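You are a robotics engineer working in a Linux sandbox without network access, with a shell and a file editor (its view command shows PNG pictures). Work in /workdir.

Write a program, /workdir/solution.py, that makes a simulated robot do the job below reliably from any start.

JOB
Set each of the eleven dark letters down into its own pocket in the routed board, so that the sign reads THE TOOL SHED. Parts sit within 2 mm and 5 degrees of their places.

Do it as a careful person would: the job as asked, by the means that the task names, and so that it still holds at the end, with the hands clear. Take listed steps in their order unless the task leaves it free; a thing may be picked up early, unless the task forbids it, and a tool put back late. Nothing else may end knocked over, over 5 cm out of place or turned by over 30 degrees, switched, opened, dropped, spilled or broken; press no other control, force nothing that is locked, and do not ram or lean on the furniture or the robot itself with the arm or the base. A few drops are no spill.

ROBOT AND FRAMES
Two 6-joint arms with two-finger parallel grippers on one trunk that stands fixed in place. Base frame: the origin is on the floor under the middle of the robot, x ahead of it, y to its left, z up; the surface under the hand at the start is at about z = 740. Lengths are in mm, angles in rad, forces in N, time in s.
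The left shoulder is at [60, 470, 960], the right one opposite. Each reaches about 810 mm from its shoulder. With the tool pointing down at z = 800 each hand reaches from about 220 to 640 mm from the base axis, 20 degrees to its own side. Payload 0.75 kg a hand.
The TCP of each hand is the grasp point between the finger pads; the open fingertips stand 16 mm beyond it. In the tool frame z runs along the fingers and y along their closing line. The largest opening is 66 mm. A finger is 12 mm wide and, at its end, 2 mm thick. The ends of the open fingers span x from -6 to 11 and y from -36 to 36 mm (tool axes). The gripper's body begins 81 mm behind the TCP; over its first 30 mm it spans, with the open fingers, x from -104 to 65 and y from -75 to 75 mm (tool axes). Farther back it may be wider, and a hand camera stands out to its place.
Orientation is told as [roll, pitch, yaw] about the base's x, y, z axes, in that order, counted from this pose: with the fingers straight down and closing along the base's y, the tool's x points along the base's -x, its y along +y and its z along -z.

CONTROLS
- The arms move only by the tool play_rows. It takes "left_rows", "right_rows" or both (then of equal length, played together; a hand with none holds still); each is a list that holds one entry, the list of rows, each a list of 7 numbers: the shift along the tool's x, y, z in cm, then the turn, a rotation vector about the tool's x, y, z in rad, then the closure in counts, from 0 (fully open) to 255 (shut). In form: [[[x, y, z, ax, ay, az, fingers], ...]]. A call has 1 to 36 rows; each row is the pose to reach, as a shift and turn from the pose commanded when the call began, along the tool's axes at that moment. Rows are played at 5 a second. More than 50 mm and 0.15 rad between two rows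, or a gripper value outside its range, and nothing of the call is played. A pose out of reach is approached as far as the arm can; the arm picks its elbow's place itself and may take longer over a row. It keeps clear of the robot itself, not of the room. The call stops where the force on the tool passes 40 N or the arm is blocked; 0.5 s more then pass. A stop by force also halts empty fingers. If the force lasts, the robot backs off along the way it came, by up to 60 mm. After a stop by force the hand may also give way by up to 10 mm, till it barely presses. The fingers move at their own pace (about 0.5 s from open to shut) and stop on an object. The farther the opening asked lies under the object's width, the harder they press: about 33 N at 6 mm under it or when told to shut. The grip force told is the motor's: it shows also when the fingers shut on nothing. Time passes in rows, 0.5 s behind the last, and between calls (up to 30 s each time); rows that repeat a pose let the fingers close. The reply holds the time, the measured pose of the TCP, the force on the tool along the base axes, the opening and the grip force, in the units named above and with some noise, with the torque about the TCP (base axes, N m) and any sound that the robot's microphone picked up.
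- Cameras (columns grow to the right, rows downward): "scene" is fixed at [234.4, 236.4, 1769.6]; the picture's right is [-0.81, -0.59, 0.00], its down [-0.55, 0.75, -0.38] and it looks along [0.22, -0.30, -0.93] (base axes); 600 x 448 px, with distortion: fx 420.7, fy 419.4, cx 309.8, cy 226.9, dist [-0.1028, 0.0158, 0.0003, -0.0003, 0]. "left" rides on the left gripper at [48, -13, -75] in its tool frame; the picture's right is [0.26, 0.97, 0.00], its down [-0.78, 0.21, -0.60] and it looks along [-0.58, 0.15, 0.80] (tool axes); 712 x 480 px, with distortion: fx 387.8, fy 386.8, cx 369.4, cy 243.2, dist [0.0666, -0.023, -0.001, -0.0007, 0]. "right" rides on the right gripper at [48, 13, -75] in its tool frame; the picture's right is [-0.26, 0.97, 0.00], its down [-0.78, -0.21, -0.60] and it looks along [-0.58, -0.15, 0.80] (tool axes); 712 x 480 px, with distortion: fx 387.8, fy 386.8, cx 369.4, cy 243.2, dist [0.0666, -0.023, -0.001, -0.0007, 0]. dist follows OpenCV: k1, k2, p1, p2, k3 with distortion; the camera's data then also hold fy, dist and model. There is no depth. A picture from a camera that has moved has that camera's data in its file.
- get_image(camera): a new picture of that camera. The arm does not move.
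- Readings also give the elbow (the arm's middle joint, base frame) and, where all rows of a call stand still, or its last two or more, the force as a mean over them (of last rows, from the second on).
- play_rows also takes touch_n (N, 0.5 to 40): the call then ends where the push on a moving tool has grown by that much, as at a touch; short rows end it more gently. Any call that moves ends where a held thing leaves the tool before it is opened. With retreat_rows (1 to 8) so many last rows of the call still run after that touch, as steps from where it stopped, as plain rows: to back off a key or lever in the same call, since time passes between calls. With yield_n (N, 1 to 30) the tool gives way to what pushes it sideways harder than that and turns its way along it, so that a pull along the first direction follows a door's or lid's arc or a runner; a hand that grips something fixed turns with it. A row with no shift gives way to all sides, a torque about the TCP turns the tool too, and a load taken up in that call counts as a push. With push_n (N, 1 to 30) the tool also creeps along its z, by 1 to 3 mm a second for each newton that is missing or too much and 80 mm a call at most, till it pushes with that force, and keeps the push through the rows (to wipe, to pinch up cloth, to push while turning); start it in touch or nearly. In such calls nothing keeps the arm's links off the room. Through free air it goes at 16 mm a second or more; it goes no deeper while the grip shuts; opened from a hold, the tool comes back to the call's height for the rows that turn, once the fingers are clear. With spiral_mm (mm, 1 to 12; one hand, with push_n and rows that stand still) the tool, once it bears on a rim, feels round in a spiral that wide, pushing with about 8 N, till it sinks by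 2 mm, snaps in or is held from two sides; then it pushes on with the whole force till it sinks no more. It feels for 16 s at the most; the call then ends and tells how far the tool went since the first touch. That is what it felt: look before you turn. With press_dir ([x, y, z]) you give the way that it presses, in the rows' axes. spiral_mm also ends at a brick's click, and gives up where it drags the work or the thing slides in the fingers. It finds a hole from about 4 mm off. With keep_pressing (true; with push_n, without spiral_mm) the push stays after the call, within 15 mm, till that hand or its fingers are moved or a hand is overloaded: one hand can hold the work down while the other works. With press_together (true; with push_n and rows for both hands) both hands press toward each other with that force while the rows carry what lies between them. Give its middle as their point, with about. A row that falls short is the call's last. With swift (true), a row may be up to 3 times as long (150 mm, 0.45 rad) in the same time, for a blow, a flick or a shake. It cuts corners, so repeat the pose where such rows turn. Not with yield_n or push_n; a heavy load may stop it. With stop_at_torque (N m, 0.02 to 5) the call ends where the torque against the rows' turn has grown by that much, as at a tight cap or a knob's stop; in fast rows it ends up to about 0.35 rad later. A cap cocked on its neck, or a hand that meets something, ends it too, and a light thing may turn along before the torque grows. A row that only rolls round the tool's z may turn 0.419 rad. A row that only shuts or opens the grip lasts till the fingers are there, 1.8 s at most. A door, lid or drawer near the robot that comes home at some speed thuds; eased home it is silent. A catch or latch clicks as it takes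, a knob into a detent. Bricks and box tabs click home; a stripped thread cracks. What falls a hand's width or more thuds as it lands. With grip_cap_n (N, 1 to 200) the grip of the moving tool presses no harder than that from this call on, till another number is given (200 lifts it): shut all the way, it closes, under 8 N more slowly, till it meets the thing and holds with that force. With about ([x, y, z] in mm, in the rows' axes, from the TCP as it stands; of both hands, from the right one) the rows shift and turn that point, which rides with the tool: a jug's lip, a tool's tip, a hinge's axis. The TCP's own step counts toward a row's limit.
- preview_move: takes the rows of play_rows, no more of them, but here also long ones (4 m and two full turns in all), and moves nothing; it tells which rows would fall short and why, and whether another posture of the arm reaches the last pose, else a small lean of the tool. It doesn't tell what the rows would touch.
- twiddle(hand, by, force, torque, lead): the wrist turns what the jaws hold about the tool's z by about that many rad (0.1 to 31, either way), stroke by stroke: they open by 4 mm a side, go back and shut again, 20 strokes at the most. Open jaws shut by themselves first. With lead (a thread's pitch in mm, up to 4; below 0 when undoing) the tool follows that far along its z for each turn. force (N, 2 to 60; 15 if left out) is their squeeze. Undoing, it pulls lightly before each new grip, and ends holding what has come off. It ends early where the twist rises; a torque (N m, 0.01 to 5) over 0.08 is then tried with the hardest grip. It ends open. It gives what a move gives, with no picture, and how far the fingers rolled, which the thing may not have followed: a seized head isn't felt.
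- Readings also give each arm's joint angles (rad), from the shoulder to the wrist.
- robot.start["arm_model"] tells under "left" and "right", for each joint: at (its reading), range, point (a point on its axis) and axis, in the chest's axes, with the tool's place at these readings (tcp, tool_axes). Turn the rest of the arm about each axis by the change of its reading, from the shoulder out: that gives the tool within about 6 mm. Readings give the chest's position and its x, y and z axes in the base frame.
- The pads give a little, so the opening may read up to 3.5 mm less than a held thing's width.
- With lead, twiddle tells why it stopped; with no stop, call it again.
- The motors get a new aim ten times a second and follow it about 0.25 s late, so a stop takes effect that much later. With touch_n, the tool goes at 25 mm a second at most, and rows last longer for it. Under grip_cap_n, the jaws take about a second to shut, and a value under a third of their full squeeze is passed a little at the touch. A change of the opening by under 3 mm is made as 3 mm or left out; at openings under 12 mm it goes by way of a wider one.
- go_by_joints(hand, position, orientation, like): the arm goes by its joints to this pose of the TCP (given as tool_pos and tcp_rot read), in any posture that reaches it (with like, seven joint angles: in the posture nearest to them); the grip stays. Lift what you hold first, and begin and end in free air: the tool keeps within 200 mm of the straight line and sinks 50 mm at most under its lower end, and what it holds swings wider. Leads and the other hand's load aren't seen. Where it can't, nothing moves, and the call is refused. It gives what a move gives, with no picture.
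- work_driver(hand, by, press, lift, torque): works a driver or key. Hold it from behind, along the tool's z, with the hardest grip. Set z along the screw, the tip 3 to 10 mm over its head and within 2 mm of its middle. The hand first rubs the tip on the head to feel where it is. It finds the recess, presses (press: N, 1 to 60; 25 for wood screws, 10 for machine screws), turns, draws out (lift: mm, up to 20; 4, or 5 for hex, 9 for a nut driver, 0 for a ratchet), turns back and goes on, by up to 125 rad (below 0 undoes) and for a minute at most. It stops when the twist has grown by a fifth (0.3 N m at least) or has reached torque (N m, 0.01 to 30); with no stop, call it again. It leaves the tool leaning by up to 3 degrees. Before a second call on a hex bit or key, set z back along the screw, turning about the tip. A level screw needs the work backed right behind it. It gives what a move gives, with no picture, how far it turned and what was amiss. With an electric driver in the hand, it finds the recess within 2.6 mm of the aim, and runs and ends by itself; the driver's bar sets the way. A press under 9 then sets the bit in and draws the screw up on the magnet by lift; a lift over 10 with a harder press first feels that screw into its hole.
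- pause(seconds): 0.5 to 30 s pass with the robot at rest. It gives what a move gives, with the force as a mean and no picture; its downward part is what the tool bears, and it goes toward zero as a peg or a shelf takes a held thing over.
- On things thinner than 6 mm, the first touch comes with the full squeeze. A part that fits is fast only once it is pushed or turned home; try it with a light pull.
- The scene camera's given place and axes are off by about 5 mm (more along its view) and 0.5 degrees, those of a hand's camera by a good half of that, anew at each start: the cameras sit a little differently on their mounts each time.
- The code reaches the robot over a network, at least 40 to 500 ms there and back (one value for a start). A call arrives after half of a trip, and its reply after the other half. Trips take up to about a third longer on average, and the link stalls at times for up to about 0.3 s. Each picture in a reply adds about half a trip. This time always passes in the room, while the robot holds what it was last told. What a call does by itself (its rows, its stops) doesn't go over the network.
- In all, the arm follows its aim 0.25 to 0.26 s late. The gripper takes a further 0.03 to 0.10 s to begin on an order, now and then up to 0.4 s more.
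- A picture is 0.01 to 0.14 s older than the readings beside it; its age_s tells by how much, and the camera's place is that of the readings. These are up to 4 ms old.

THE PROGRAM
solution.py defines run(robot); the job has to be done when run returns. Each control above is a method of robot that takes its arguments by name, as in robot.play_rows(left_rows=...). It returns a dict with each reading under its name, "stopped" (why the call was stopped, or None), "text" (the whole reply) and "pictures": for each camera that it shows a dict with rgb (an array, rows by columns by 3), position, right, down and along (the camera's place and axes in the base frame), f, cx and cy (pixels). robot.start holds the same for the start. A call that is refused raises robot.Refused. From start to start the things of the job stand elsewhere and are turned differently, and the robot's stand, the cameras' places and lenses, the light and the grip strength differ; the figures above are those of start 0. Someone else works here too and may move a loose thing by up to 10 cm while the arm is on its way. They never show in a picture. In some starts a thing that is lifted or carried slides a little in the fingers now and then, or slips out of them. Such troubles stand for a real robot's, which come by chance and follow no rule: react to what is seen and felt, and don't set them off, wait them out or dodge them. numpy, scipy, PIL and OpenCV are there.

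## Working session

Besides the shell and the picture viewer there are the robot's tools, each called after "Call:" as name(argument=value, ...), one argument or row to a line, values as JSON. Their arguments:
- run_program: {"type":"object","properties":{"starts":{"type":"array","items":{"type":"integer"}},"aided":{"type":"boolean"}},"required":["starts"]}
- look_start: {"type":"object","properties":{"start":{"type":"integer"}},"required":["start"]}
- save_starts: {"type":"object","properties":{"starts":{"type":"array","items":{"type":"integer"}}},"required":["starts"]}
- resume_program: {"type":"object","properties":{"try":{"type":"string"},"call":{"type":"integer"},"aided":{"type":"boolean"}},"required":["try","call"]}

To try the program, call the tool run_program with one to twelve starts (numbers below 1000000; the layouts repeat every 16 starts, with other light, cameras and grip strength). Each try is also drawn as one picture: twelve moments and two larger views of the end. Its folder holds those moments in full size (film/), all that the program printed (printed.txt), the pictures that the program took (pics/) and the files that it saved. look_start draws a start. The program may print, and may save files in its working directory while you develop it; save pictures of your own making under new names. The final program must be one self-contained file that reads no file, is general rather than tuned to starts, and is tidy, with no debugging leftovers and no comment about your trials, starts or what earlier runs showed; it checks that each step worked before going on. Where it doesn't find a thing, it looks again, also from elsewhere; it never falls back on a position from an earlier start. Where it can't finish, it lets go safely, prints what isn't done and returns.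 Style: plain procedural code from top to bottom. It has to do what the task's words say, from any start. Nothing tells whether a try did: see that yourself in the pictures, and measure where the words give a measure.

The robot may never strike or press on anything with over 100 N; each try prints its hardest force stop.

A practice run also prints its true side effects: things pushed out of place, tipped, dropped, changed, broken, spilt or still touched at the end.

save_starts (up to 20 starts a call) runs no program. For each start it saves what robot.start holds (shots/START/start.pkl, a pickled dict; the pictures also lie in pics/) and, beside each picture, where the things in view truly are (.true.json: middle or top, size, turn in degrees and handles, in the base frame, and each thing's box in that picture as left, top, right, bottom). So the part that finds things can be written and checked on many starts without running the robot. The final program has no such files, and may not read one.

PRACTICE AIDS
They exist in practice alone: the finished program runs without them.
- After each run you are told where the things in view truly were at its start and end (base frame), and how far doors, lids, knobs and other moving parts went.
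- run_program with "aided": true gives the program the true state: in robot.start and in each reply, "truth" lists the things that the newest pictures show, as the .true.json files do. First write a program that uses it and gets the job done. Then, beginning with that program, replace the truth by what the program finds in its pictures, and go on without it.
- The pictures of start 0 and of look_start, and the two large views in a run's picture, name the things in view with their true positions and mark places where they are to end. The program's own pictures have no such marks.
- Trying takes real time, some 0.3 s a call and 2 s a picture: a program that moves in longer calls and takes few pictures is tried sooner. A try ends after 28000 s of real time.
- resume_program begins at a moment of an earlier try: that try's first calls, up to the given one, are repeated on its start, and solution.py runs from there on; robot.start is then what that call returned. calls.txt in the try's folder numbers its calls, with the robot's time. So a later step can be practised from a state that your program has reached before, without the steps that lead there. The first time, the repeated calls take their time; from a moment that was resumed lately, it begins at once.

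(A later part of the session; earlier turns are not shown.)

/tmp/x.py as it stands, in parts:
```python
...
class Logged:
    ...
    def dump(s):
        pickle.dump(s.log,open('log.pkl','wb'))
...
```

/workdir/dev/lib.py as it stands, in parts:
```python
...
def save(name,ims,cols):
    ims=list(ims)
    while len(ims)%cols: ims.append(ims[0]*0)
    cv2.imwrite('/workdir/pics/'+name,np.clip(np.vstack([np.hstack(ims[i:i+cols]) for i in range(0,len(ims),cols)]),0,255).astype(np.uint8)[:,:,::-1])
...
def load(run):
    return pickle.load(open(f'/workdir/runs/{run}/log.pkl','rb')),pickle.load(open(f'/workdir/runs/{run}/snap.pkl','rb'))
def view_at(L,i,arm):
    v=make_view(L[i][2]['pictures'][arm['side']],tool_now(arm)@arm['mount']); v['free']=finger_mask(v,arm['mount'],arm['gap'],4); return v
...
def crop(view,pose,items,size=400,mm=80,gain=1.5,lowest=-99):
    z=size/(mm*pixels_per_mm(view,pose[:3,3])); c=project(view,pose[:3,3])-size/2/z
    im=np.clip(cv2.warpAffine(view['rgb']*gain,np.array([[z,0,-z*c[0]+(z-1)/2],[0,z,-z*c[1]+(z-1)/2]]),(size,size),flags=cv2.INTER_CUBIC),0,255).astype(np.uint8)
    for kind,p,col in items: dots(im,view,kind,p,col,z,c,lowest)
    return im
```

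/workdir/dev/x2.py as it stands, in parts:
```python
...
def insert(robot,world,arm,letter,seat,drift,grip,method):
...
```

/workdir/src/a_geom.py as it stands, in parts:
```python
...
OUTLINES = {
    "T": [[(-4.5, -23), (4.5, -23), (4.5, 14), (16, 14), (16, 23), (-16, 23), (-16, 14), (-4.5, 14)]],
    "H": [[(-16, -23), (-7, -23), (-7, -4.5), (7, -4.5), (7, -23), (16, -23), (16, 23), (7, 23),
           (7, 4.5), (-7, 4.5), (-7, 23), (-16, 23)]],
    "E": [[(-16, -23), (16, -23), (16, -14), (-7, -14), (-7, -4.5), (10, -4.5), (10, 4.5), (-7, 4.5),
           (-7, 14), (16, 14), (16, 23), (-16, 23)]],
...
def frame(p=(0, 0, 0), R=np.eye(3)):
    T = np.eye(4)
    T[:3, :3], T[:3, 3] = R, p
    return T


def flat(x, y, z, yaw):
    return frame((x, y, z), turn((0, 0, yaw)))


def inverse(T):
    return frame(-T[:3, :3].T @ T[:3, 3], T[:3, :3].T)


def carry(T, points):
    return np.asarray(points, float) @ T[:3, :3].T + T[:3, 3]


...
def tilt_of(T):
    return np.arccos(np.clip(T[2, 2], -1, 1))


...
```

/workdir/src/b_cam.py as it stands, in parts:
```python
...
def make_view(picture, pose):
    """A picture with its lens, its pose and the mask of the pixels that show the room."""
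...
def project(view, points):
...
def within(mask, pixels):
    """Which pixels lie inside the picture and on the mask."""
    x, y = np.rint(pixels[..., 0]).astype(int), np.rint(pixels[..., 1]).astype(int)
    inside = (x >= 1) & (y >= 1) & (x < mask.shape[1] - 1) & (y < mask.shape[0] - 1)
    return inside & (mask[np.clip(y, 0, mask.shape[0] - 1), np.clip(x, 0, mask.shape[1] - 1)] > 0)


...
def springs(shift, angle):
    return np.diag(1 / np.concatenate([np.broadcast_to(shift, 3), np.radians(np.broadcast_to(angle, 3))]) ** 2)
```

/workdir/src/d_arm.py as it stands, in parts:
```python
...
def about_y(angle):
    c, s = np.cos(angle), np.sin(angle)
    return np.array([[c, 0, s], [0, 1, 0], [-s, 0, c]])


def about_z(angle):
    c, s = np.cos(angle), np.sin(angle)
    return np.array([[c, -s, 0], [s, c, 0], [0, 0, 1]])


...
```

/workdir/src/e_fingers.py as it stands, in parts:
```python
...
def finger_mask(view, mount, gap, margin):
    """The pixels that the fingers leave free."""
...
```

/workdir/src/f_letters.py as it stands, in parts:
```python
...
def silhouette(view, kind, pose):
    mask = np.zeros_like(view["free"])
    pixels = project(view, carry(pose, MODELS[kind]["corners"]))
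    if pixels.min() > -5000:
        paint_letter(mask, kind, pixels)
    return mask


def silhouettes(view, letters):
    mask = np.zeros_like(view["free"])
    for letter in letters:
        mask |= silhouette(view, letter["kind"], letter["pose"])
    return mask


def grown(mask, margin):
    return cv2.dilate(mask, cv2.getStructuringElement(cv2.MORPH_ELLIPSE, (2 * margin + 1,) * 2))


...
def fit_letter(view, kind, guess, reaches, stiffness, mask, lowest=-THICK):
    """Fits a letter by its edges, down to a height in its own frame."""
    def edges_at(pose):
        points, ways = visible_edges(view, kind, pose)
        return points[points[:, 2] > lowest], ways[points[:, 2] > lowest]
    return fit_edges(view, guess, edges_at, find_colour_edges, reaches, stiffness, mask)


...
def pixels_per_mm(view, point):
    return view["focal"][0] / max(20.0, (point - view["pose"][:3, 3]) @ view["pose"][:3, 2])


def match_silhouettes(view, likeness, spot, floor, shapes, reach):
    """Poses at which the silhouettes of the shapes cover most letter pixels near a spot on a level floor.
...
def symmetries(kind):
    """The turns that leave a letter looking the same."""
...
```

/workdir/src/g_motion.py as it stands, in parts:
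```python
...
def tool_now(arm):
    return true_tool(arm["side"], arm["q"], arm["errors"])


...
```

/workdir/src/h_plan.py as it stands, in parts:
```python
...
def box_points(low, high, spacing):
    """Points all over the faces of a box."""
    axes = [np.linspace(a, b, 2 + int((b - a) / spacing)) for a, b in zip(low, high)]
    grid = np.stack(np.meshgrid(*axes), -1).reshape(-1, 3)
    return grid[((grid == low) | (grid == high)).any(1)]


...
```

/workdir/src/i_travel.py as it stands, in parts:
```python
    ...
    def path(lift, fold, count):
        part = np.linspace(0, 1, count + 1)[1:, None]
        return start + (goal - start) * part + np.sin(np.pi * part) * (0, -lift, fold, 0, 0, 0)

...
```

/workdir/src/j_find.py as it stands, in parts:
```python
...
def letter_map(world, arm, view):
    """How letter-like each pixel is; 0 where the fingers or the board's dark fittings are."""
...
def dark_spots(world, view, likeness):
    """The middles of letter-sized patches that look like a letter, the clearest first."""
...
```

Call:
run_program(
  starts=[31,37,38,39,40,41],
  aided=true,
)

```text
start 31: the program ran to its end; ended at 1358 s after 643 calls; force stops 0; side effects: none; picture: runs/022_start31/film.png
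truly, at the start (base frame, mm): t-shaped letter middle [486.0, -279.0, 749.0], turned -97.0 degrees; h-shaped letter middle [413.0, 269.0, 749.0], turned -104.0 degrees; e-shaped letter middle [418.0, -360.0, 749.0], turned -2.0 degrees; t-shaped letter middle [558.0, 334.0, 749.0], turned -161.0 degrees; o-shaped letter middle [647.0, 290.0, 749.0], turned -59.0 degrees; o-shaped letter middle [609.0, -357.0, 749.0], turned -107.0 degrees; l-shaped letter middle [480.0, 381.0, 749.0], turned 89.0 degrees; s-shaped letter middle [354.0, -251.0, 749.0], turned -71.0 degrees; h-shaped letter middle [498.0, -341.0, 749.0], turned -10.0 degrees; e-shaped letter middle [531.0, 263.0, 749.0], turned -107.0 degrees; d-shaped letter middle [651.0, -281.0, 749.0], turned -141.0 degrees; routed sign board middle [495.0, 0.0, 749.0], turned -90.0 degrees
truly, at the end (base frame, mm): t-shaped letter middle [617.0, -19.0, 763.0], turned 11.0 degrees; e-shaped letter middle [458.0, -23.0, 761.0], turned -90.0 degrees; o-shaped letter middle [530.0, -100.0, 761.0], turned 90.0 degrees; o-shaped letter middle [530.0, -56.0, 761.0], turned 90.0 degrees; l-shaped letter middle [531.0, -144.0, 761.0], turned -90.0 degrees; s-shaped letter middle [385.0, -95.0, 756.0], turned -7.0 degrees; h-shaped letter middle [474.0, -145.0, 774.0], turned 60.0 degrees; d-shaped letter middle [458.0, -66.0, 761.0], turned -90.0 degrees; radio module middle [463.0, 537.0, 758.0], turned -90.0 degrees; motor driver middle [463.0, 582.0, 760.0], turned -90.0 degrees; motor driver middle [517.0, 537.0, 760.0], turned -90.0 degrees; motor driver middle [517.0, 582.0, 760.0], turned -90.0 degrees; motor driver middle [463.0, 627.0, 760.0], turned -90.0 degrees; terminal block middle [517.0, 627.0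, 759.0], turned -90.0 degrees

start 37: the program ran to its end; ended at 1510 s after 713 calls; force stops 0; side effects: none; picture: runs/022_start37/film.png
truly, at the start (base frame, mm): t-shaped letter middle [507.0, -319.0, 749.0], turned -70.0 degrees; h-shaped letter middle [444.0, 279.0, 749.0], turned -85.0 degrees; e-shaped letter middle [369.0, -334.0, 749.0], turned -10.0 degrees; t-shaped letter middle [614.0, 321.0, 749.0], turned 168.0 degrees; o-shaped letter middle [684.0, 280.0, 749.0], turned -40.0 degrees; o-shaped letter middle [760.0, -297.0, 749.0], turned -101.0 degrees; l-shaped letter middle [386.0, 337.0, 749.0], turned 99.0 degrees; s-shaped letter middle [330.0, -153.0, 749.0], turned -18.0 degrees; h-shaped letter middle [582.0, -365.0, 749.0], turned 38.0 degrees; e-shaped letter middle [540.0, 257.0, 749.0], turned -110.0 degrees; d-shaped letter middle [671.0, -285.0, 749.0], turned 176.0 degrees; routed sign board middle [495.0, 0.0, 749.0], turned -90.0 degrees
truly, at the end (base frame, mm): t-shaped letter middle [531.0, 142.0, 761.0], turned -90.0 degrees; h-shaped letter middle [530.0, 99.0, 761.0], turned 91.0 degrees; e-shaped letter middle [441.0, -214.0, 754.0], turned -74.0 degrees; o-shaped letter middle [530.0, -55.0, 761.0], turned 90.0 degrees; o-shaped letter middle [530.0, -99.0, 761.0], turned 90.0 degrees; l-shaped letter middle [530.0, -144.0, 761.0], turned -90.0 degrees; s-shaped letter middle [458.0, 66.0, 761.0], turned -89.0 degrees; h-shaped letter middle [458.0, 22.0, 761.0], turned 90.0 degrees; e-shaped letter middle [530.0, 55.0, 761.0], turned -90.0 degrees; d-shaped letter middle [458.0, -66.0, 761.0], turned -90.0 degrees; radio module middle [463.0, 537.0, 758.0], turned -90.0 degrees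; motor driver middle [517.0, 537.0, 760.0], turned -90.0 degrees; motor driver middle [517.0, 582.0, 760.0], turned -90.0 degrees

start 38: the program ran to its end; ended at 1140 s after 511 calls; force stops 0; side effects: none; picture: runs/022_start38/film.png
truly, at the start (base frame, mm): t-shaped letter middle [550.0, -270.0, 749.0], turned -72.0 degrees; h-shaped letter middle [427.0, 279.0, 749.0], turned -89.0 degrees; e-shaped letter middle [475.0, -372.0, 749.0], turned -13.0 degrees; t-shaped letter middle [666.0, 351.0, 749.0], turned 150.0 degrees; o-shaped letter middle [625.0, 288.0, 749.0], turned -88.0 degrees; o-shaped letter middle [706.0, -310.0, 749.0], turned -61.0 degrees; l-shaped letter middle [349.0, 246.0, 749.0], turned 116.0 degrees; s-shaped letter middle [476.0, -269.0, 749.0], turned -46.0 degrees; h-shaped letter middle [563.0, -359.0, 749.0], turned 21.0 degrees; e-shaped letter middle [542.0, 269.0, 749.0], turned -90.0 degrees; d-shaped letter middle [619.0, -281.0, 749.0], turned -153.0 degrees; routed sign board middle [495.0, 0.0, 749.0], turned -90.0 degrees
truly, at the end (base frame, mm): h-shaped letter middle [511.0, 157.0, 773.0], turned 113.0 degrees; t-shaped letter middle [531.0, 143.0, 761.0], turned -89.0 degrees; o-shaped letter middle [530.0, -99.0, 761.0], turned 90.0 degrees; l-shaped letter middle [531.0, -144.0, 761.0], turned -90.0 degrees; d-shaped letter middle [459.0, -66.0, 761.0], turned -90.0 degrees; motor driver middle [517.0, 537.0, 760.0], turned -90.0 degrees

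start 39: the program ran to its end; ended at 1706 s after 852 calls; force stops 0; side effects: none; picture: runs/022_start39/film.png
truly, at the start (base frame, mm): t-shaped letter middle [576.0, -287.0, 749.0], turned -93.0 degrees; h-shaped letter middle [372.0, 253.0, 749.0], turned -74.0 degrees; e-shaped letter middle [439.0, -370.0, 749.0], turned -10.0 degrees; t-shaped letter middle [558.0, 360.0, 749.0], turned -171.0 degrees; o-shaped letter middle [640.0, 300.0, 749.0], turned -51.0 degrees; o-shaped letter middle [750.0, -306.0, 749.0], turned -92.0 degrees; l-shaped letter middle [453.0, 279.0, 749.0], turned 95.0 degrees; s-shaped letter middle [410.0, -285.0, 749.0], turned -56.0 degrees; h-shaped letter middle [596.0, -382.0, 749.0], turned -2.0 degrees; e-shaped letter middle [564.0, 258.0, 749.0], turned -87.0 degrees; d-shaped letter middle [647.0, -283.0, 749.0], turned -164.0 degrees; routed sign board middle [495.0, 0.0, 749.0], turned -90.0 degrees
truly, at the end (base frame, mm): t-shaped letter middle [602.0, -168.0, 760.0], turned -90.0 degrees; h-shaped letter middle [530.0, 99.0, 761.0], turned 90.0 degrees; e-shaped letter middle [531.0, 55.0, 761.0], turned -90.0 degrees; t-shaped letter middle [530.0, 142.0, 761.0], turned -90.0 degrees; o-shaped letter middle [531.0, -100.0, 761.0], turned -89.0 degrees; o-shaped letter middle [531.0, -55.0, 761.0], turned -90.0 degrees; s-shaped letter middle [458.0, 65.0, 761.0], turned -91.0 degrees; h-shaped letter middle [459.0, 21.0, 761.0], turned -90.0 degrees; e-shaped letter middle [590.0, 197.0, 765.0], turned 65.0 degrees; d-shaped letter middle [458.0, -67.0, 761.0], turned -90.0 degrees

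start 40: the program ran to its end; ended at 1168 s after 575 calls; force stops 0; side effects: none; picture: runs/022_start40/film.png
truly, at the start (base frame, mm): t-shaped letter middle [556.0, -262.0, 749.0], turned -97.0 degrees; h-shaped letter middle [474.0, 275.0, 749.0], turned -68.0 degrees; e-shaped letter middle [335.0, -224.0, 749.0], turned -14.0 degrees; t-shaped letter middle [435.0, 375.0, 749.0], turned 169.0 degrees; o-shaped letter middle [625.0, 271.0, 749.0], turned -90.0 degrees; o-shaped letter middle [708.0, -347.0, 749.0], turned -58.0 degrees; l-shaped letter middle [342.0, 274.0, 749.0], turned 52.0 degrees; s-shaped letter middle [466.0, -278.0, 749.0], turned -63.0 degrees; h-shaped letter middle [631.0, -350.0, 749.0], turned 33.0 degrees; e-shaped letter middle [545.0, 257.0, 749.0], turned -116.0 degrees; d-shaped letter middle [637.0, -264.0, 749.0], turned -152.0 degrees; routed sign board middle [495.0, 0.0, 749.0], turned -90.0 degrees
truly, at the end (base frame, mm): t-shaped letter middle [530.0, -11.0, 761.0], turned -90.0 degrees; h-shaped letter middle [530.0, 99.0, 761.0], turned 90.0 degrees; e-shaped letter middle [458.0, -23.0, 761.0], turned -90.0 degrees; t-shaped letter middle [530.0, 143.0, 761.0], turned -90.0 degrees; o-shaped letter middle [531.0, -100.0, 761.0], turned -90.0 degrees; o-shaped letter middle [531.0, -56.0, 761.0], turned -89.0 degrees; l-shaped letter middle [531.0, -144.0, 761.0], turned -90.0 degrees; s-shaped letter middle [515.0, -235.0, 749.0], turned 82.0 degrees; h-shaped letter middle [459.0, 22.0, 761.0], turned 90.0 degrees; e-shaped letter middle [531.0, 54.0, 761.0], turned -90.0 degrees; d-shaped letter middle [458.0, -67.0, 761.0], turned -90.0 degrees; radio module middle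 [463.0, 537.0, 758.0], turned -90.0 degrees; motor driver middle [463.0, 582.0, 760.0], turned -90.0 degrees; motor driver middle [517.0, 537.0, 760.0], turned -90.0 degrees; motor driver middle [517.0, 582.0, 760.0], turned -90.0 degrees; motor driver middle [463.0, 627.0, 760.0], turned -90.0 degrees

start 41: the program ran to its end; ended at 973 s after 524 calls; force stops 0; side effects: none; picture: runs/022_start41/film.png
truly, at the start (base frame, mm): t-shaped letter middle [526.0, -242.0, 749.0], turned -58.0 degrees; h-shaped letter middle [469.0, 250.0, 749.0], turned -70.0 degrees; e-shaped letter middle [475.0, -340.0, 749.0], turned -4.0 degrees; t-shaped letter middle [449.0, 395.0, 749.0], turned 156.0 degrees; o-shaped letter middle [647.0, 260.0, 749.0], turned -46.0 degrees; o-shaped letter middle [656.0, -381.0, 749.0], turned -91.0 degrees; l-shaped letter middle [354.0, 334.0, 749.0], turned 82.0 degrees; s-shaped letter middle [356.0, -259.0, 749.0], turned -52.0 degrees; h-shaped letter middle [631.0, -289.0, 749.0], turned 44.0 degrees; e-shaped letter middle [559.0, 260.0, 749.0], turned -97.0 degrees; d-shaped letter middle [664.0, -156.0, 749.0], turned -157.0 degrees; routed sign board middle [495.0, 0.0, 749.0], turned -90.0 degrees
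truly, at the end (base frame, mm): t-shaped letter middle [530.0, -12.0, 761.0], turned -89.0 degrees; h-shaped letter middle [530.0, 99.0, 761.0], turned 90.0 degrees; e-shaped letter middle [458.0, -23.0, 761.0], turned -90.0 degrees; t-shaped letter middle [530.0, 143.0, 761.0], turned -90.0 degrees; o-shaped letter middle [530.0, -100.0, 761.0], turned 90.0 degrees; o-shaped letter middle [530.0, -55.0, 761.0], turned -90.0 degrees; l-shaped letter middle [524.0, -150.0, 774.0], turned 3.0 degrees; s-shaped letter middle [459.0, 65.0, 761.0], turned 90.0 degrees; h-shaped letter middle [458.0, 22.0, 761.0], turned 90.0 degrees; e-shaped letter middle [530.0, 55.0, 761.0], turned -90.0 degrees; d-shaped letter middle [458.0, -67.0, 761.0], turned -90.0 degrees; radio module middle [463.0, 537.0, 758.0], turned -90.0 degrees; motor driver middle [463.0, 582.0, 760.0], turned -90.0 degrees; motor driver middle [517.0, 537.0, 760.0], turned -90.0 degrees; motor driver middle [517.0, 582.0, 760.0], turned -90.0 degrees; motor driver middle [463.0, 627.0, 760.0], turned -90.0 degrees
```

```bash
cd /workdir; for d in runs/022*; do echo $d $(grep -c 'Not done' $d/printed.txt); grep TESTDROP $d/printed.txt | sed 's/gap.*//'; done
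```

```text
runs/022_start31 3
[98 180s] TESTDROP H (456.5 214.4 806.8 y25 t7.5) ([464.0, 224.0, 749.0], -158.0, 0) 
[144 274s] TESTDROP T (534.6 -48.9 808.2 y-91 t0.2) ([533.0, -47.0, 769.0], -131.0, 90) 
[289 599s] TESTDROP L (452.2 -91.0 835.9 y-90 t1.7) ([462.0, -77.0, 767.0], -65.0, 0) 
[353 722s] TESTDROP S (365.8 -153.5 801.9 y45 t29.6) ([385.0, -95.0, 756.0], -7.0, 143) 
[403 827s] TESTDROP H (500.9 -152.3 824.2 y-22 t31.6) ([474.0, -145.0, 774.0], 142.0, 90) 
[451 921s] TESTDROP E (466.0 -199.8 834.1 y-50 t6.2) ([414.0, -324.0, 749.0], -107.0, 0) 
runs/022_start37 2
[75 142s] TESTDROP T (546.7 169.9 804.4 y-112 t0.2) ([548.0, 229.0, 752.0], -111.0, 18) 
[144 276s] TESTDROP E (525.7 46.3 812.7 y-90 t0.4) ([530.0, 54.0, 767.0], -90.0, 0) 
[305 628s] TESTDROP O (516.6 -170.4 807.4 y6 t16.0) ([527.0, -153.0, 767.0], -165.0, 0) 
[365 746s] TESTDROP S (452.6 55.8 781.6 y90 t0.5) ([456.0, 65.0, 767.0], -91.0, 0) 
[395 802s] TESTDROP H (576.6 -238.8 807.6 y55 t0.6) ([575.0, -225.0, 754.0], 59.0, 18) 
[462 926s] TESTDROP E (430.6 -217.0 830.1 y-46 t7.5) ([441.0, -214.0, 754.0], -74.0, 23) 
runs/022_start38 1
[93 199s] TESTDROP H (518.7 148.6 804.8 y-46 t6.6) ([512.0, 158.0, 773.0], 114.0, 31) 
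[273 603s] TESTDROP L (536.4 -142.4 812.0 y-89 t0.4) ([529.0, -147.0, 767.0], -68.0, 0) 
runs/022_start39 3
[73 133s] TESTDROP T (537.6 139.8 809.4 y-90 t0.1) ([533.0, 140.0, 767.0], -96.0, 0) 
[119 215s] TESTDROP E (566.9 153.4 807.9 y-88 t0.8) ([590.0, 197.0, 765.0], 65.0, 90) 
[239 473s] TESTDROP T (583.7 -170.7 808.0 y-92 t1.3) ([586.0, -168.0, 768.0], -91.0, 30) 
[286 571s] TESTDROP O (536.4 -56.0 788.8 y90 t0.3) ([531.0, -55.0, 761.0], -89.0, 0) 
[528 994s] TESTDROP O (477.9 -74.8 808.7 y90 t0.4) ([474.0, -72.0, 767.0], -89.0, 0) 
[608 1161s] TESTDROP L (537.5 -144.6 808.5 y-90 t0.3) ([526.0, -146.0, 767.0], -76.0, 0) 
runs/022_start40 1
[74 139s] TESTDROP T (529.8 141.4 799.5 y-90 t0.7) ([531.0, 143.0, 761.0], -90.0, 0) 
[142 261s] TESTDROP E (542.8 173.4 832.6 y-105 t2.1) ([532.0, 217.0, 749.0], -97.0, 0) 
[191 352s] TESTDROP O (542.5 -123.4 812.3 y34 t23.9) ([550.0, -102.0, 767.0], -133.0, 0) 
[236 438s] TESTDROP O (392.2 -24.5 807.7 y87 t24.2) ([299.0, -87.0, 749.0], 14.0, 0) 
[294 545s] TESTDROP S (491.7 -181.7 824.8 y109 t4.8) ([515.0, -235.0, 749.0], 82.0, 180) 
[360 679s] TESTDROP E (458.8 -23.2 788.0 y-90 t0.5) ([461.0, -21.0, 767.0], -86.0, 0) 
runs/022_start41 1
[108 188s] TESTDROP E (563.8 202.1 808.0 y-95 t0.8) ([493.0, 291.0, 749.0], 64.0, 0) 
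[136 240s] TESTDROP T (533.6 -13.7 795.1 y-90 t0.1) ([533.0, -14.0, 767.0], -90.0, 0) 
[195 338s] TESTDROP O (480.8 -87.6 805.5 y-140 t9.8) ([478.0, -82.0, 767.0], 45.0, 0) 
[242 420s] TESTDROP L (507.9 -123.1 820.1 y-90 t0.6) ([524.0, -149.0, 774.0], 0.0, 90) 
[291 526s] TESTDROP S (417.6 -6.9 832.8 y-57 t21.8) ([423.0, -7.0, 767.0], 75.0, 0) 
```

```bash
cd /workdir && cp -r src dev/src_022 && cat > dev/t1.py <<'E'
import sys; sys.path.insert(0,'dev')
from lib import *
import copy
D=[]
for d in sorted(glob.glob('runs/%s*'%sys.argv[1])):
    run=d[5:]; L,S=load(run); cnt={}
    for tag,i,(world,arm) in S:
        if tag!='observe' or arm['held'] or i<70: continue
        while L[i][0]!='get_image': i-=1
        view=view_at(L,i,arm); W=world['board']@inverse(flat(494.6,-0.6,758,-np.pi/2))
        for t in L[i][2].get('truth',[]):
            if 'letter' not in t['name']: continue
            c=carry(W,t['centre']); k=t['name'][0].upper()
            if t['tilt']<3 and abs(t['centre'][2]-749)<2: continue
            if any(l['pocket'] is not None and np.linalg.norm(l['pose'][:3,3]-c)<4 for l in world['letters']): continue
            sc=pixels_per_mm(view,c); vis=within(view['free'],project(view,c+box_points((-20,-20,-9),(20,20,9),10))).mean()
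            key=(k,tuple(np.round(np.array(t['centre'])/3)))
            if sc<1.1 or vis<0.85 or cnt.get(key,0)>=4: continue
            cnt[key]=cnt.get(key,0)+1
            w=dict(world,letters=[l for l in world['letters'] if l['pocket'] is not None or np.linalg.norm(l['pose'][:3,3]-c)>22])
            D.append(dict(run=run,i=i,world=w,arm=arm,pic={kk:(np.asarray(v) if kk=='rgb' else v) for kk,v in L[i][2]['pictures'][arm['side']].items()},kind=k,c=c,tilt=t['tilt'],yaw=t['yaw'],sc=sc))
    del L,S
pickle.dump(D,open('dev/fallen_%s.pkl'%sys.argv[1],'wb')); print(len(D))
import collections; print(collections.Counter((d['run'][-2:],d['kind'],d['tilt']) for d in D))
E
python3 dev/t1.py 022; cat > dev/t2.py <<'E'
import sys; sys.path.insert(0,'dev')
from lib import *
D=pickle.load(open('dev/fallen_022.pkl','rb')); ims=[]; seen=set()
for d in D:
    key=(d['run'],d['kind'],d['tilt'])
    if key in seen or (d['tilt']<3 and len(ims)>8): continue
    seen.add(key); arm=d['arm']; v=make_view(d['pic'],tool_now(arm)@arm['mount']); v['free']=finger_mask(v,arm['mount'],arm['gap'],4)
    lk=letter_map(d['world'],arm,v)*(1-grown(silhouettes(v,d['world']['letters']),3))
    ims+=[crop(v,frame(d['c']),[],190,100,1.3),crop(dict(v,rgb=np.dstack([lk*127+127]*3)),frame(d['c']),[],190,100,1)]
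save('o.png',ims,8)
E
python3 dev/t2.py
```

```text
110
Counter({('31', 'T', 90): 8, ('38', 'H', 31): 8, ('39', 'O', 0): 8, ('31', 'S', 143): 4, ('31', 'H', 90): 4, ('37', 'T', 18): 4, ('37', 'H', 18): 4, ('37', 'H', 0): 4, ('37', 'E', 23): 4, ('38', 'L', 0): 4, ('39', 'E', 90): 4, ('39', 'T', 30): 4, ('39', 'T', 29): 4, ('39', 'L', 0): 4, ('39', 'T', 34): 4, ('40', 'T', 0): 4, ('40', 'S', 180): 4, ('40', 'E', 0): 4, ('41', 'L', 90): 4, ('31', 'L', 0): 3, ('37', 'E', 0): 3, ('41', 'O', 0): 3, ('41', 'S', 0): 3, ('37', 'O', 0): 2, ('37', 'S', 0): 2, ('39', 'T', 0): 2, ('40', 'O', 0): 2, ('41', 'T', 0): 2})
```

View /workdir/pics/o.png

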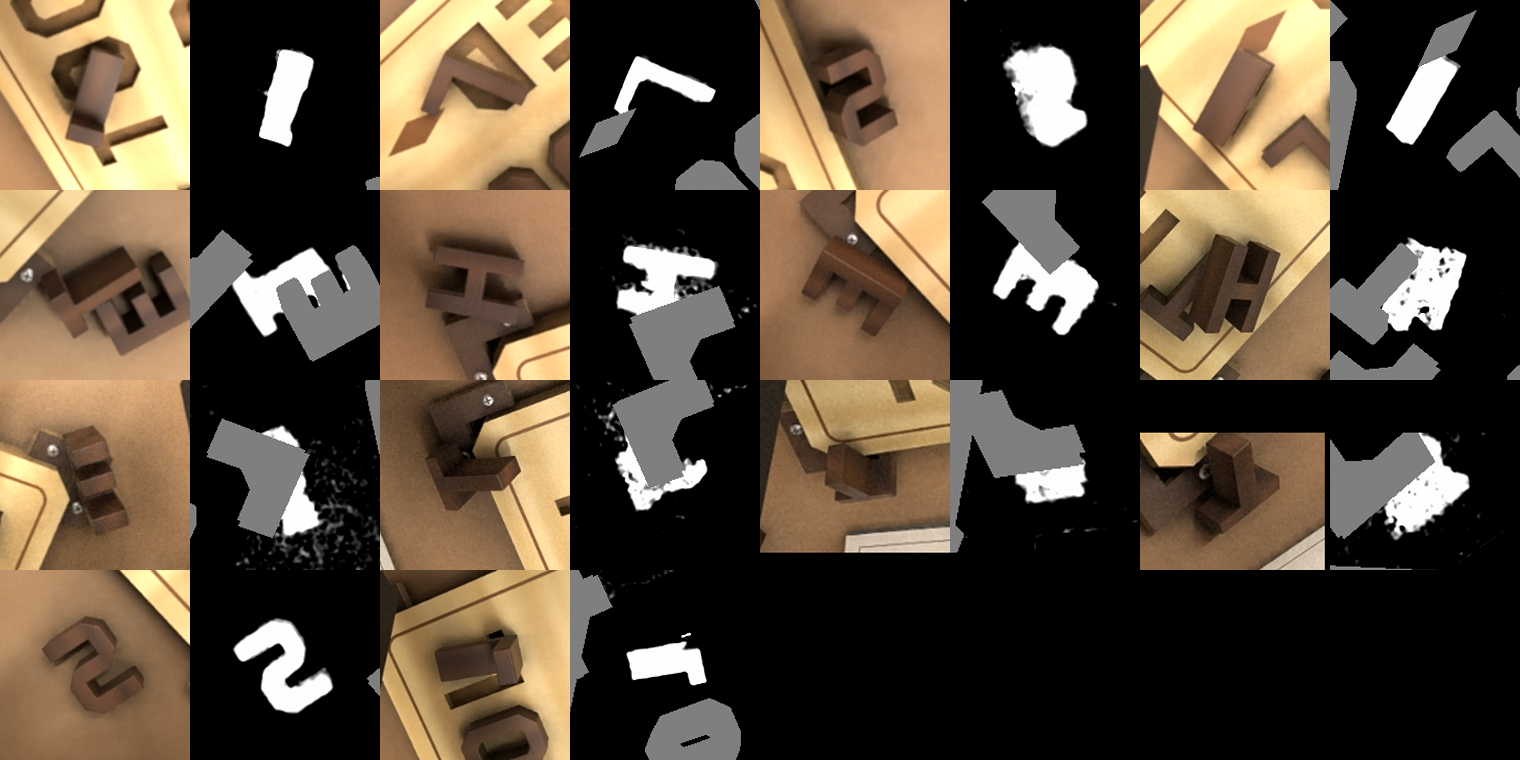

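```bash
cd /workdir && cat > dev/t3.py <<'E'
import sys; sys.path.insert(0,'dev')
from lib import *
from multiprocessing import Pool
cv2.setNumThreads(1)
def attitudes_of(kind):
    attitudes=[]
    for tilt,count in zip(np.linspace(0,np.pi,9),(1,8,12,16,16,16,12,8,1)):
        for way in np.arange(count)*2*np.pi/count:
            R=about_y(tilt)@about_z(way)
            if not any(np.allclose(R[2]@same[:3,:3],o[2]) for same in symmetries(kind) for o in attitudes): attitudes.append(R)
    return attitudes
ATT={k:attitudes_of(k) for k in OUTLINES}
LOOSE=springs(8,12)
def judge2(view, likeness, kind, guess, stiffness, mms):
    scale = pixels_per_mm(view, guess[:3, 3])
    reaches = [max(2.0, round(scale * mm)) for mm in mms]
    mask = view["free"]
    pose, share, count = fit_letter(view, kind, guess, reaches, stiffness, mask)
    inside = silhouette(view, kind, pose)
    rim = (grown(inside, int(3 * scale) + 2) > grown(inside, 1)) & (mask > 0) & (likeness!=0)
    covered = likeness[(inside>0) & (likeness!=0)]
    fill = covered.mean() if len(covered) else -1.0
    spill = np.clip(likeness[rim], 0, 1).mean() if rim.any() else 1.0
    return {"kind": kind, "pose": pose, "edges": share, "fill": fill, "scale": scale,'spill':spill,'count':count, "score": share + 0.5 * fill - spill}
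D=pickle.load(open('dev/fallen_022.pkl','rb'))
def one(n):
    d=D[n]; arm=d['arm']; v=make_view(d['pic'],tool_now(arm)@arm['mount']); v['free']=finger_mask(v,arm['mount'],arm['gap'],4); w=d['world']
    lk=letter_map(w,arm,v)*(1-grown(silhouettes(v,w['letters']),3))
    spots=dark_spots(w,v,lk); spots=[s for s in spots if np.linalg.norm(s[:2]-d['c'][:2])<40]
    if not spots: return None
    s=spots[0]; t=time.process_time(); k=d['kind']
    M=match_silhouettes(v,lk,s,s[2]-9,[(k,a) for a in ATT[k]],18)
    t1=time.process_time()-t
    F=[dict(judge2(v,lk,k,p,LOOSE,(4,3,2.2,1.5,1,.7,.5)),rank=r,sil=sc/M[0][0]) for r,(sc,_,p) in enumerate(M[:60])]
    F.sort(key=lambda f:-f['score'])
    G=[dict(judge2(v,lk,k,f['pose'],LOOSE,(3,2.2,1.5,1,.7,.5)),rank=f['rank'],sil=f['sil']) for f in F[:8]]
    F=sorted(F+G,key=lambda f:-f['score'])
    return F,t1,time.process_time()-t-t1
if __name__=='__main__':
    R=Pool(2).map(one,range(len(D))); pickle.dump(R,open('dev/t3.pkl','wb'))
    print({k:len(a) for k,a in ATT.items()},np.mean([r[1:] for r in R if r],0))
    last=None
    for d,r in zip(D,R):
        key=(d['run'][-2:],d['kind'],d['tilt'])
        if key!=last: print('\n',key,end=' '); last=key
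        if not r: print('nospot',end=' | '); continue
        f=r[0][0]; e=np.linalg.norm(f['pose'][:3,3]-d['c']); tl=np.degrees(tilt_of(f['pose'])); te=min(abs(tl-d['tilt']),abs(180-tl-d['tilt']) if d['kind'] in 'THEOD' else 999)
        print('%s%.0f/%.0f s%.2f r%d'%('' if e<5 and te<8 else 'X',e,te,f['score'],f['rank']),end=' | ')
E
time python3 dev/t3.py
```

```text
{'T': 46, 'H': 24, 'E': 46, 'L': 90, 'S': 46, 'O': 24, 'D': 46} [1.15 0.78]

 ('31', 'T', 90) 2/1 s1.23 r25 | X9/21 s0.93 r0 | 1/2 s1.00 r1 | 2/0 s1.04 r2 | 
 ('31', 'L', 0) X4/13 s0.99 r4 | 
 ('31', 'T', 90) 1/0 s1.17 r1 | 3/0 s1.29 r3 | 3/1 s1.20 r4 | 
 ('31', 'L', 0) X8/18 s0.80 r3 | 
 ('31', 'T', 90) 1/0 s1.24 r1 | 
 ('31', 'L', 0) 1/1 s0.95 r19 | 
 ('31', 'S', 143) 1/1 s1.10 r15 | 1/1 s1.05 r1 | 1/1 s1.00 r2 | 1/0 s0.90 r23 | 
 ('31', 'H', 90) X16/10 s1.10 r11 | X16/14 s0.97 r13 | X19/16 s0.94 r0 | X10/15 s1.27 r23 | 
 ('37', 'T', 18) 1/3 s1.06 r23 | 1/1 s1.27 r1 | 3/1 s1.33 r1 | 1/4 s1.26 r4 | 
 ('37', 'E', 0) 1/1 s0.87 r19 | 3/1 s1.15 r35 | 1/2 s0.94 r2 | 
 ('37', 'O', 0) 0/1 s0.83 r1 | 1/7 s0.89 r8 | 
 ('37', 'S', 0) 3/0 s0.84 r22 | 0/3 s0.88 r3 | 
 ('37', 'H', 18) 2/2 s1.14 r4 | 1/1 s1.13 r7 | 1/1 s1.14 r8 | X4/9 s0.69 r7 | 
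 ('37', 'H', 0) X3/50 s0.65 r0 | X25/43 s0.69 r53 | 1/0 s1.01 r29 | 1/1 s0.99 r1 | 
 ('37', 'E', 23) 1/2 s1.14 r0 | 1/2 s0.98 r2 | 1/2 s1.15 r2 | 1/2 s1.05 r3 | 
 ('38', 'H', 31) 1/0 s1.10 r0 | 1/1 s0.96 r35 | 1/1 s0.93 r40 | 1/1 s0.88 r40 | 
 ('38', 'L', 0) 1/1 s0.97 r2 | 2/3 s0.84 r50 | X5/22 s0.80 r0 | X10/19 s1.01 r1 | 
 ('38', 'H', 31) X14/52 s0.87 r6 | X7/10 s0.95 r0 | 2/0 s1.05 r47 | 1/0 s1.05 r6 | 
 ('39', 'T', 0) 1/0 s0.90 r2 | 1/1 s0.79 r12 | 
 ('39', 'E', 90) 2/0 s1.16 r0 | 2/0 s1.14 r0 | 2/0 s1.16 r3 | 2/0 s1.12 r2 | 
 ('39', 'T', 30) 2/0 s1.04 r18 | 3/0 s1.07 r30 | 1/1 s1.03 r0 | 3/0 s1.10 r5 | 
 ('39', 'O', 0) X5/43 s0.50 r30 | 2/2 s0.76 r22 | X4/70 s0.73 r4 | X33/51 s0.64 r1 | 1/1 s0.91 r9 | 
 ('39', 'T', 29) 3/1 s1.13 r0 | 
 ('39', 'O', 0) 1/1 s0.89 r17 | 
 ('39', 'T', 29) 2/1 s1.16 r1 | 
 ('39', 'O', 0) 1/1 s0.88 r35 | 
 ('39', 'T', 29) 2/1 s1.17 r3 | 3/0 s1.09 r9 | 
 ('39', 'O', 0) 3/1 s0.96 r20 | 
 ('39', 'L', 0) X4/19 s0.89 r2 | X6/16 s1.09 r1 | X4/23 s0.81 r23 | X3/22 s0.88 r25 | 
 ('39', 'T', 34) 2/0 s1.11 r0 | 2/0 s1.13 r9 | X24/7 s0.99 r7 | 3/0 s1.11 r0 | 
 ('40', 'T', 0) X3/22 s0.79 r1 | 1/5 s0.84 r1 | 2/3 s0.87 r12 | X1/8 s0.88 r5 | 
 ('40', 'O', 0) 1/2 s0.96 r38 | 1/1 s0.96 r0 | 
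 ('40', 'S', 180) 1/1 s1.06 r2 | 1/0 s0.99 r0 | 1/1 s1.12 r3 | 2/1 s1.21 r0 | 
 ('40', 'E', 0) X37/68 s0.65 r3 | X10/9 s0.71 r4 | X12/6 s0.94 r8 | 2/1 s1.03 r16 | 
 ('41', 'T', 0) 1/1 s0.96 r41 | 1/1 s1.08 r6 | 
 ('41', 'O', 0) X4/90 s0.77 r2 | 1/1 s0.93 r40 | 1/2 s0.85 r21 | 
 ('41', 'L', 90) 1/1 s0.89 r24 | X9/18 s0.85 r5 | X13/7 s0.95 r55 | X23/7 s0.59 r30 | 
 ('41', 'S', 0) 1/1 s1.07 r28 | 1/1 s0.89 r0 | 1/2 s0.88 r0 | 
real	1m57.794s
user	3m40.591s
sys	0m0.655s
```

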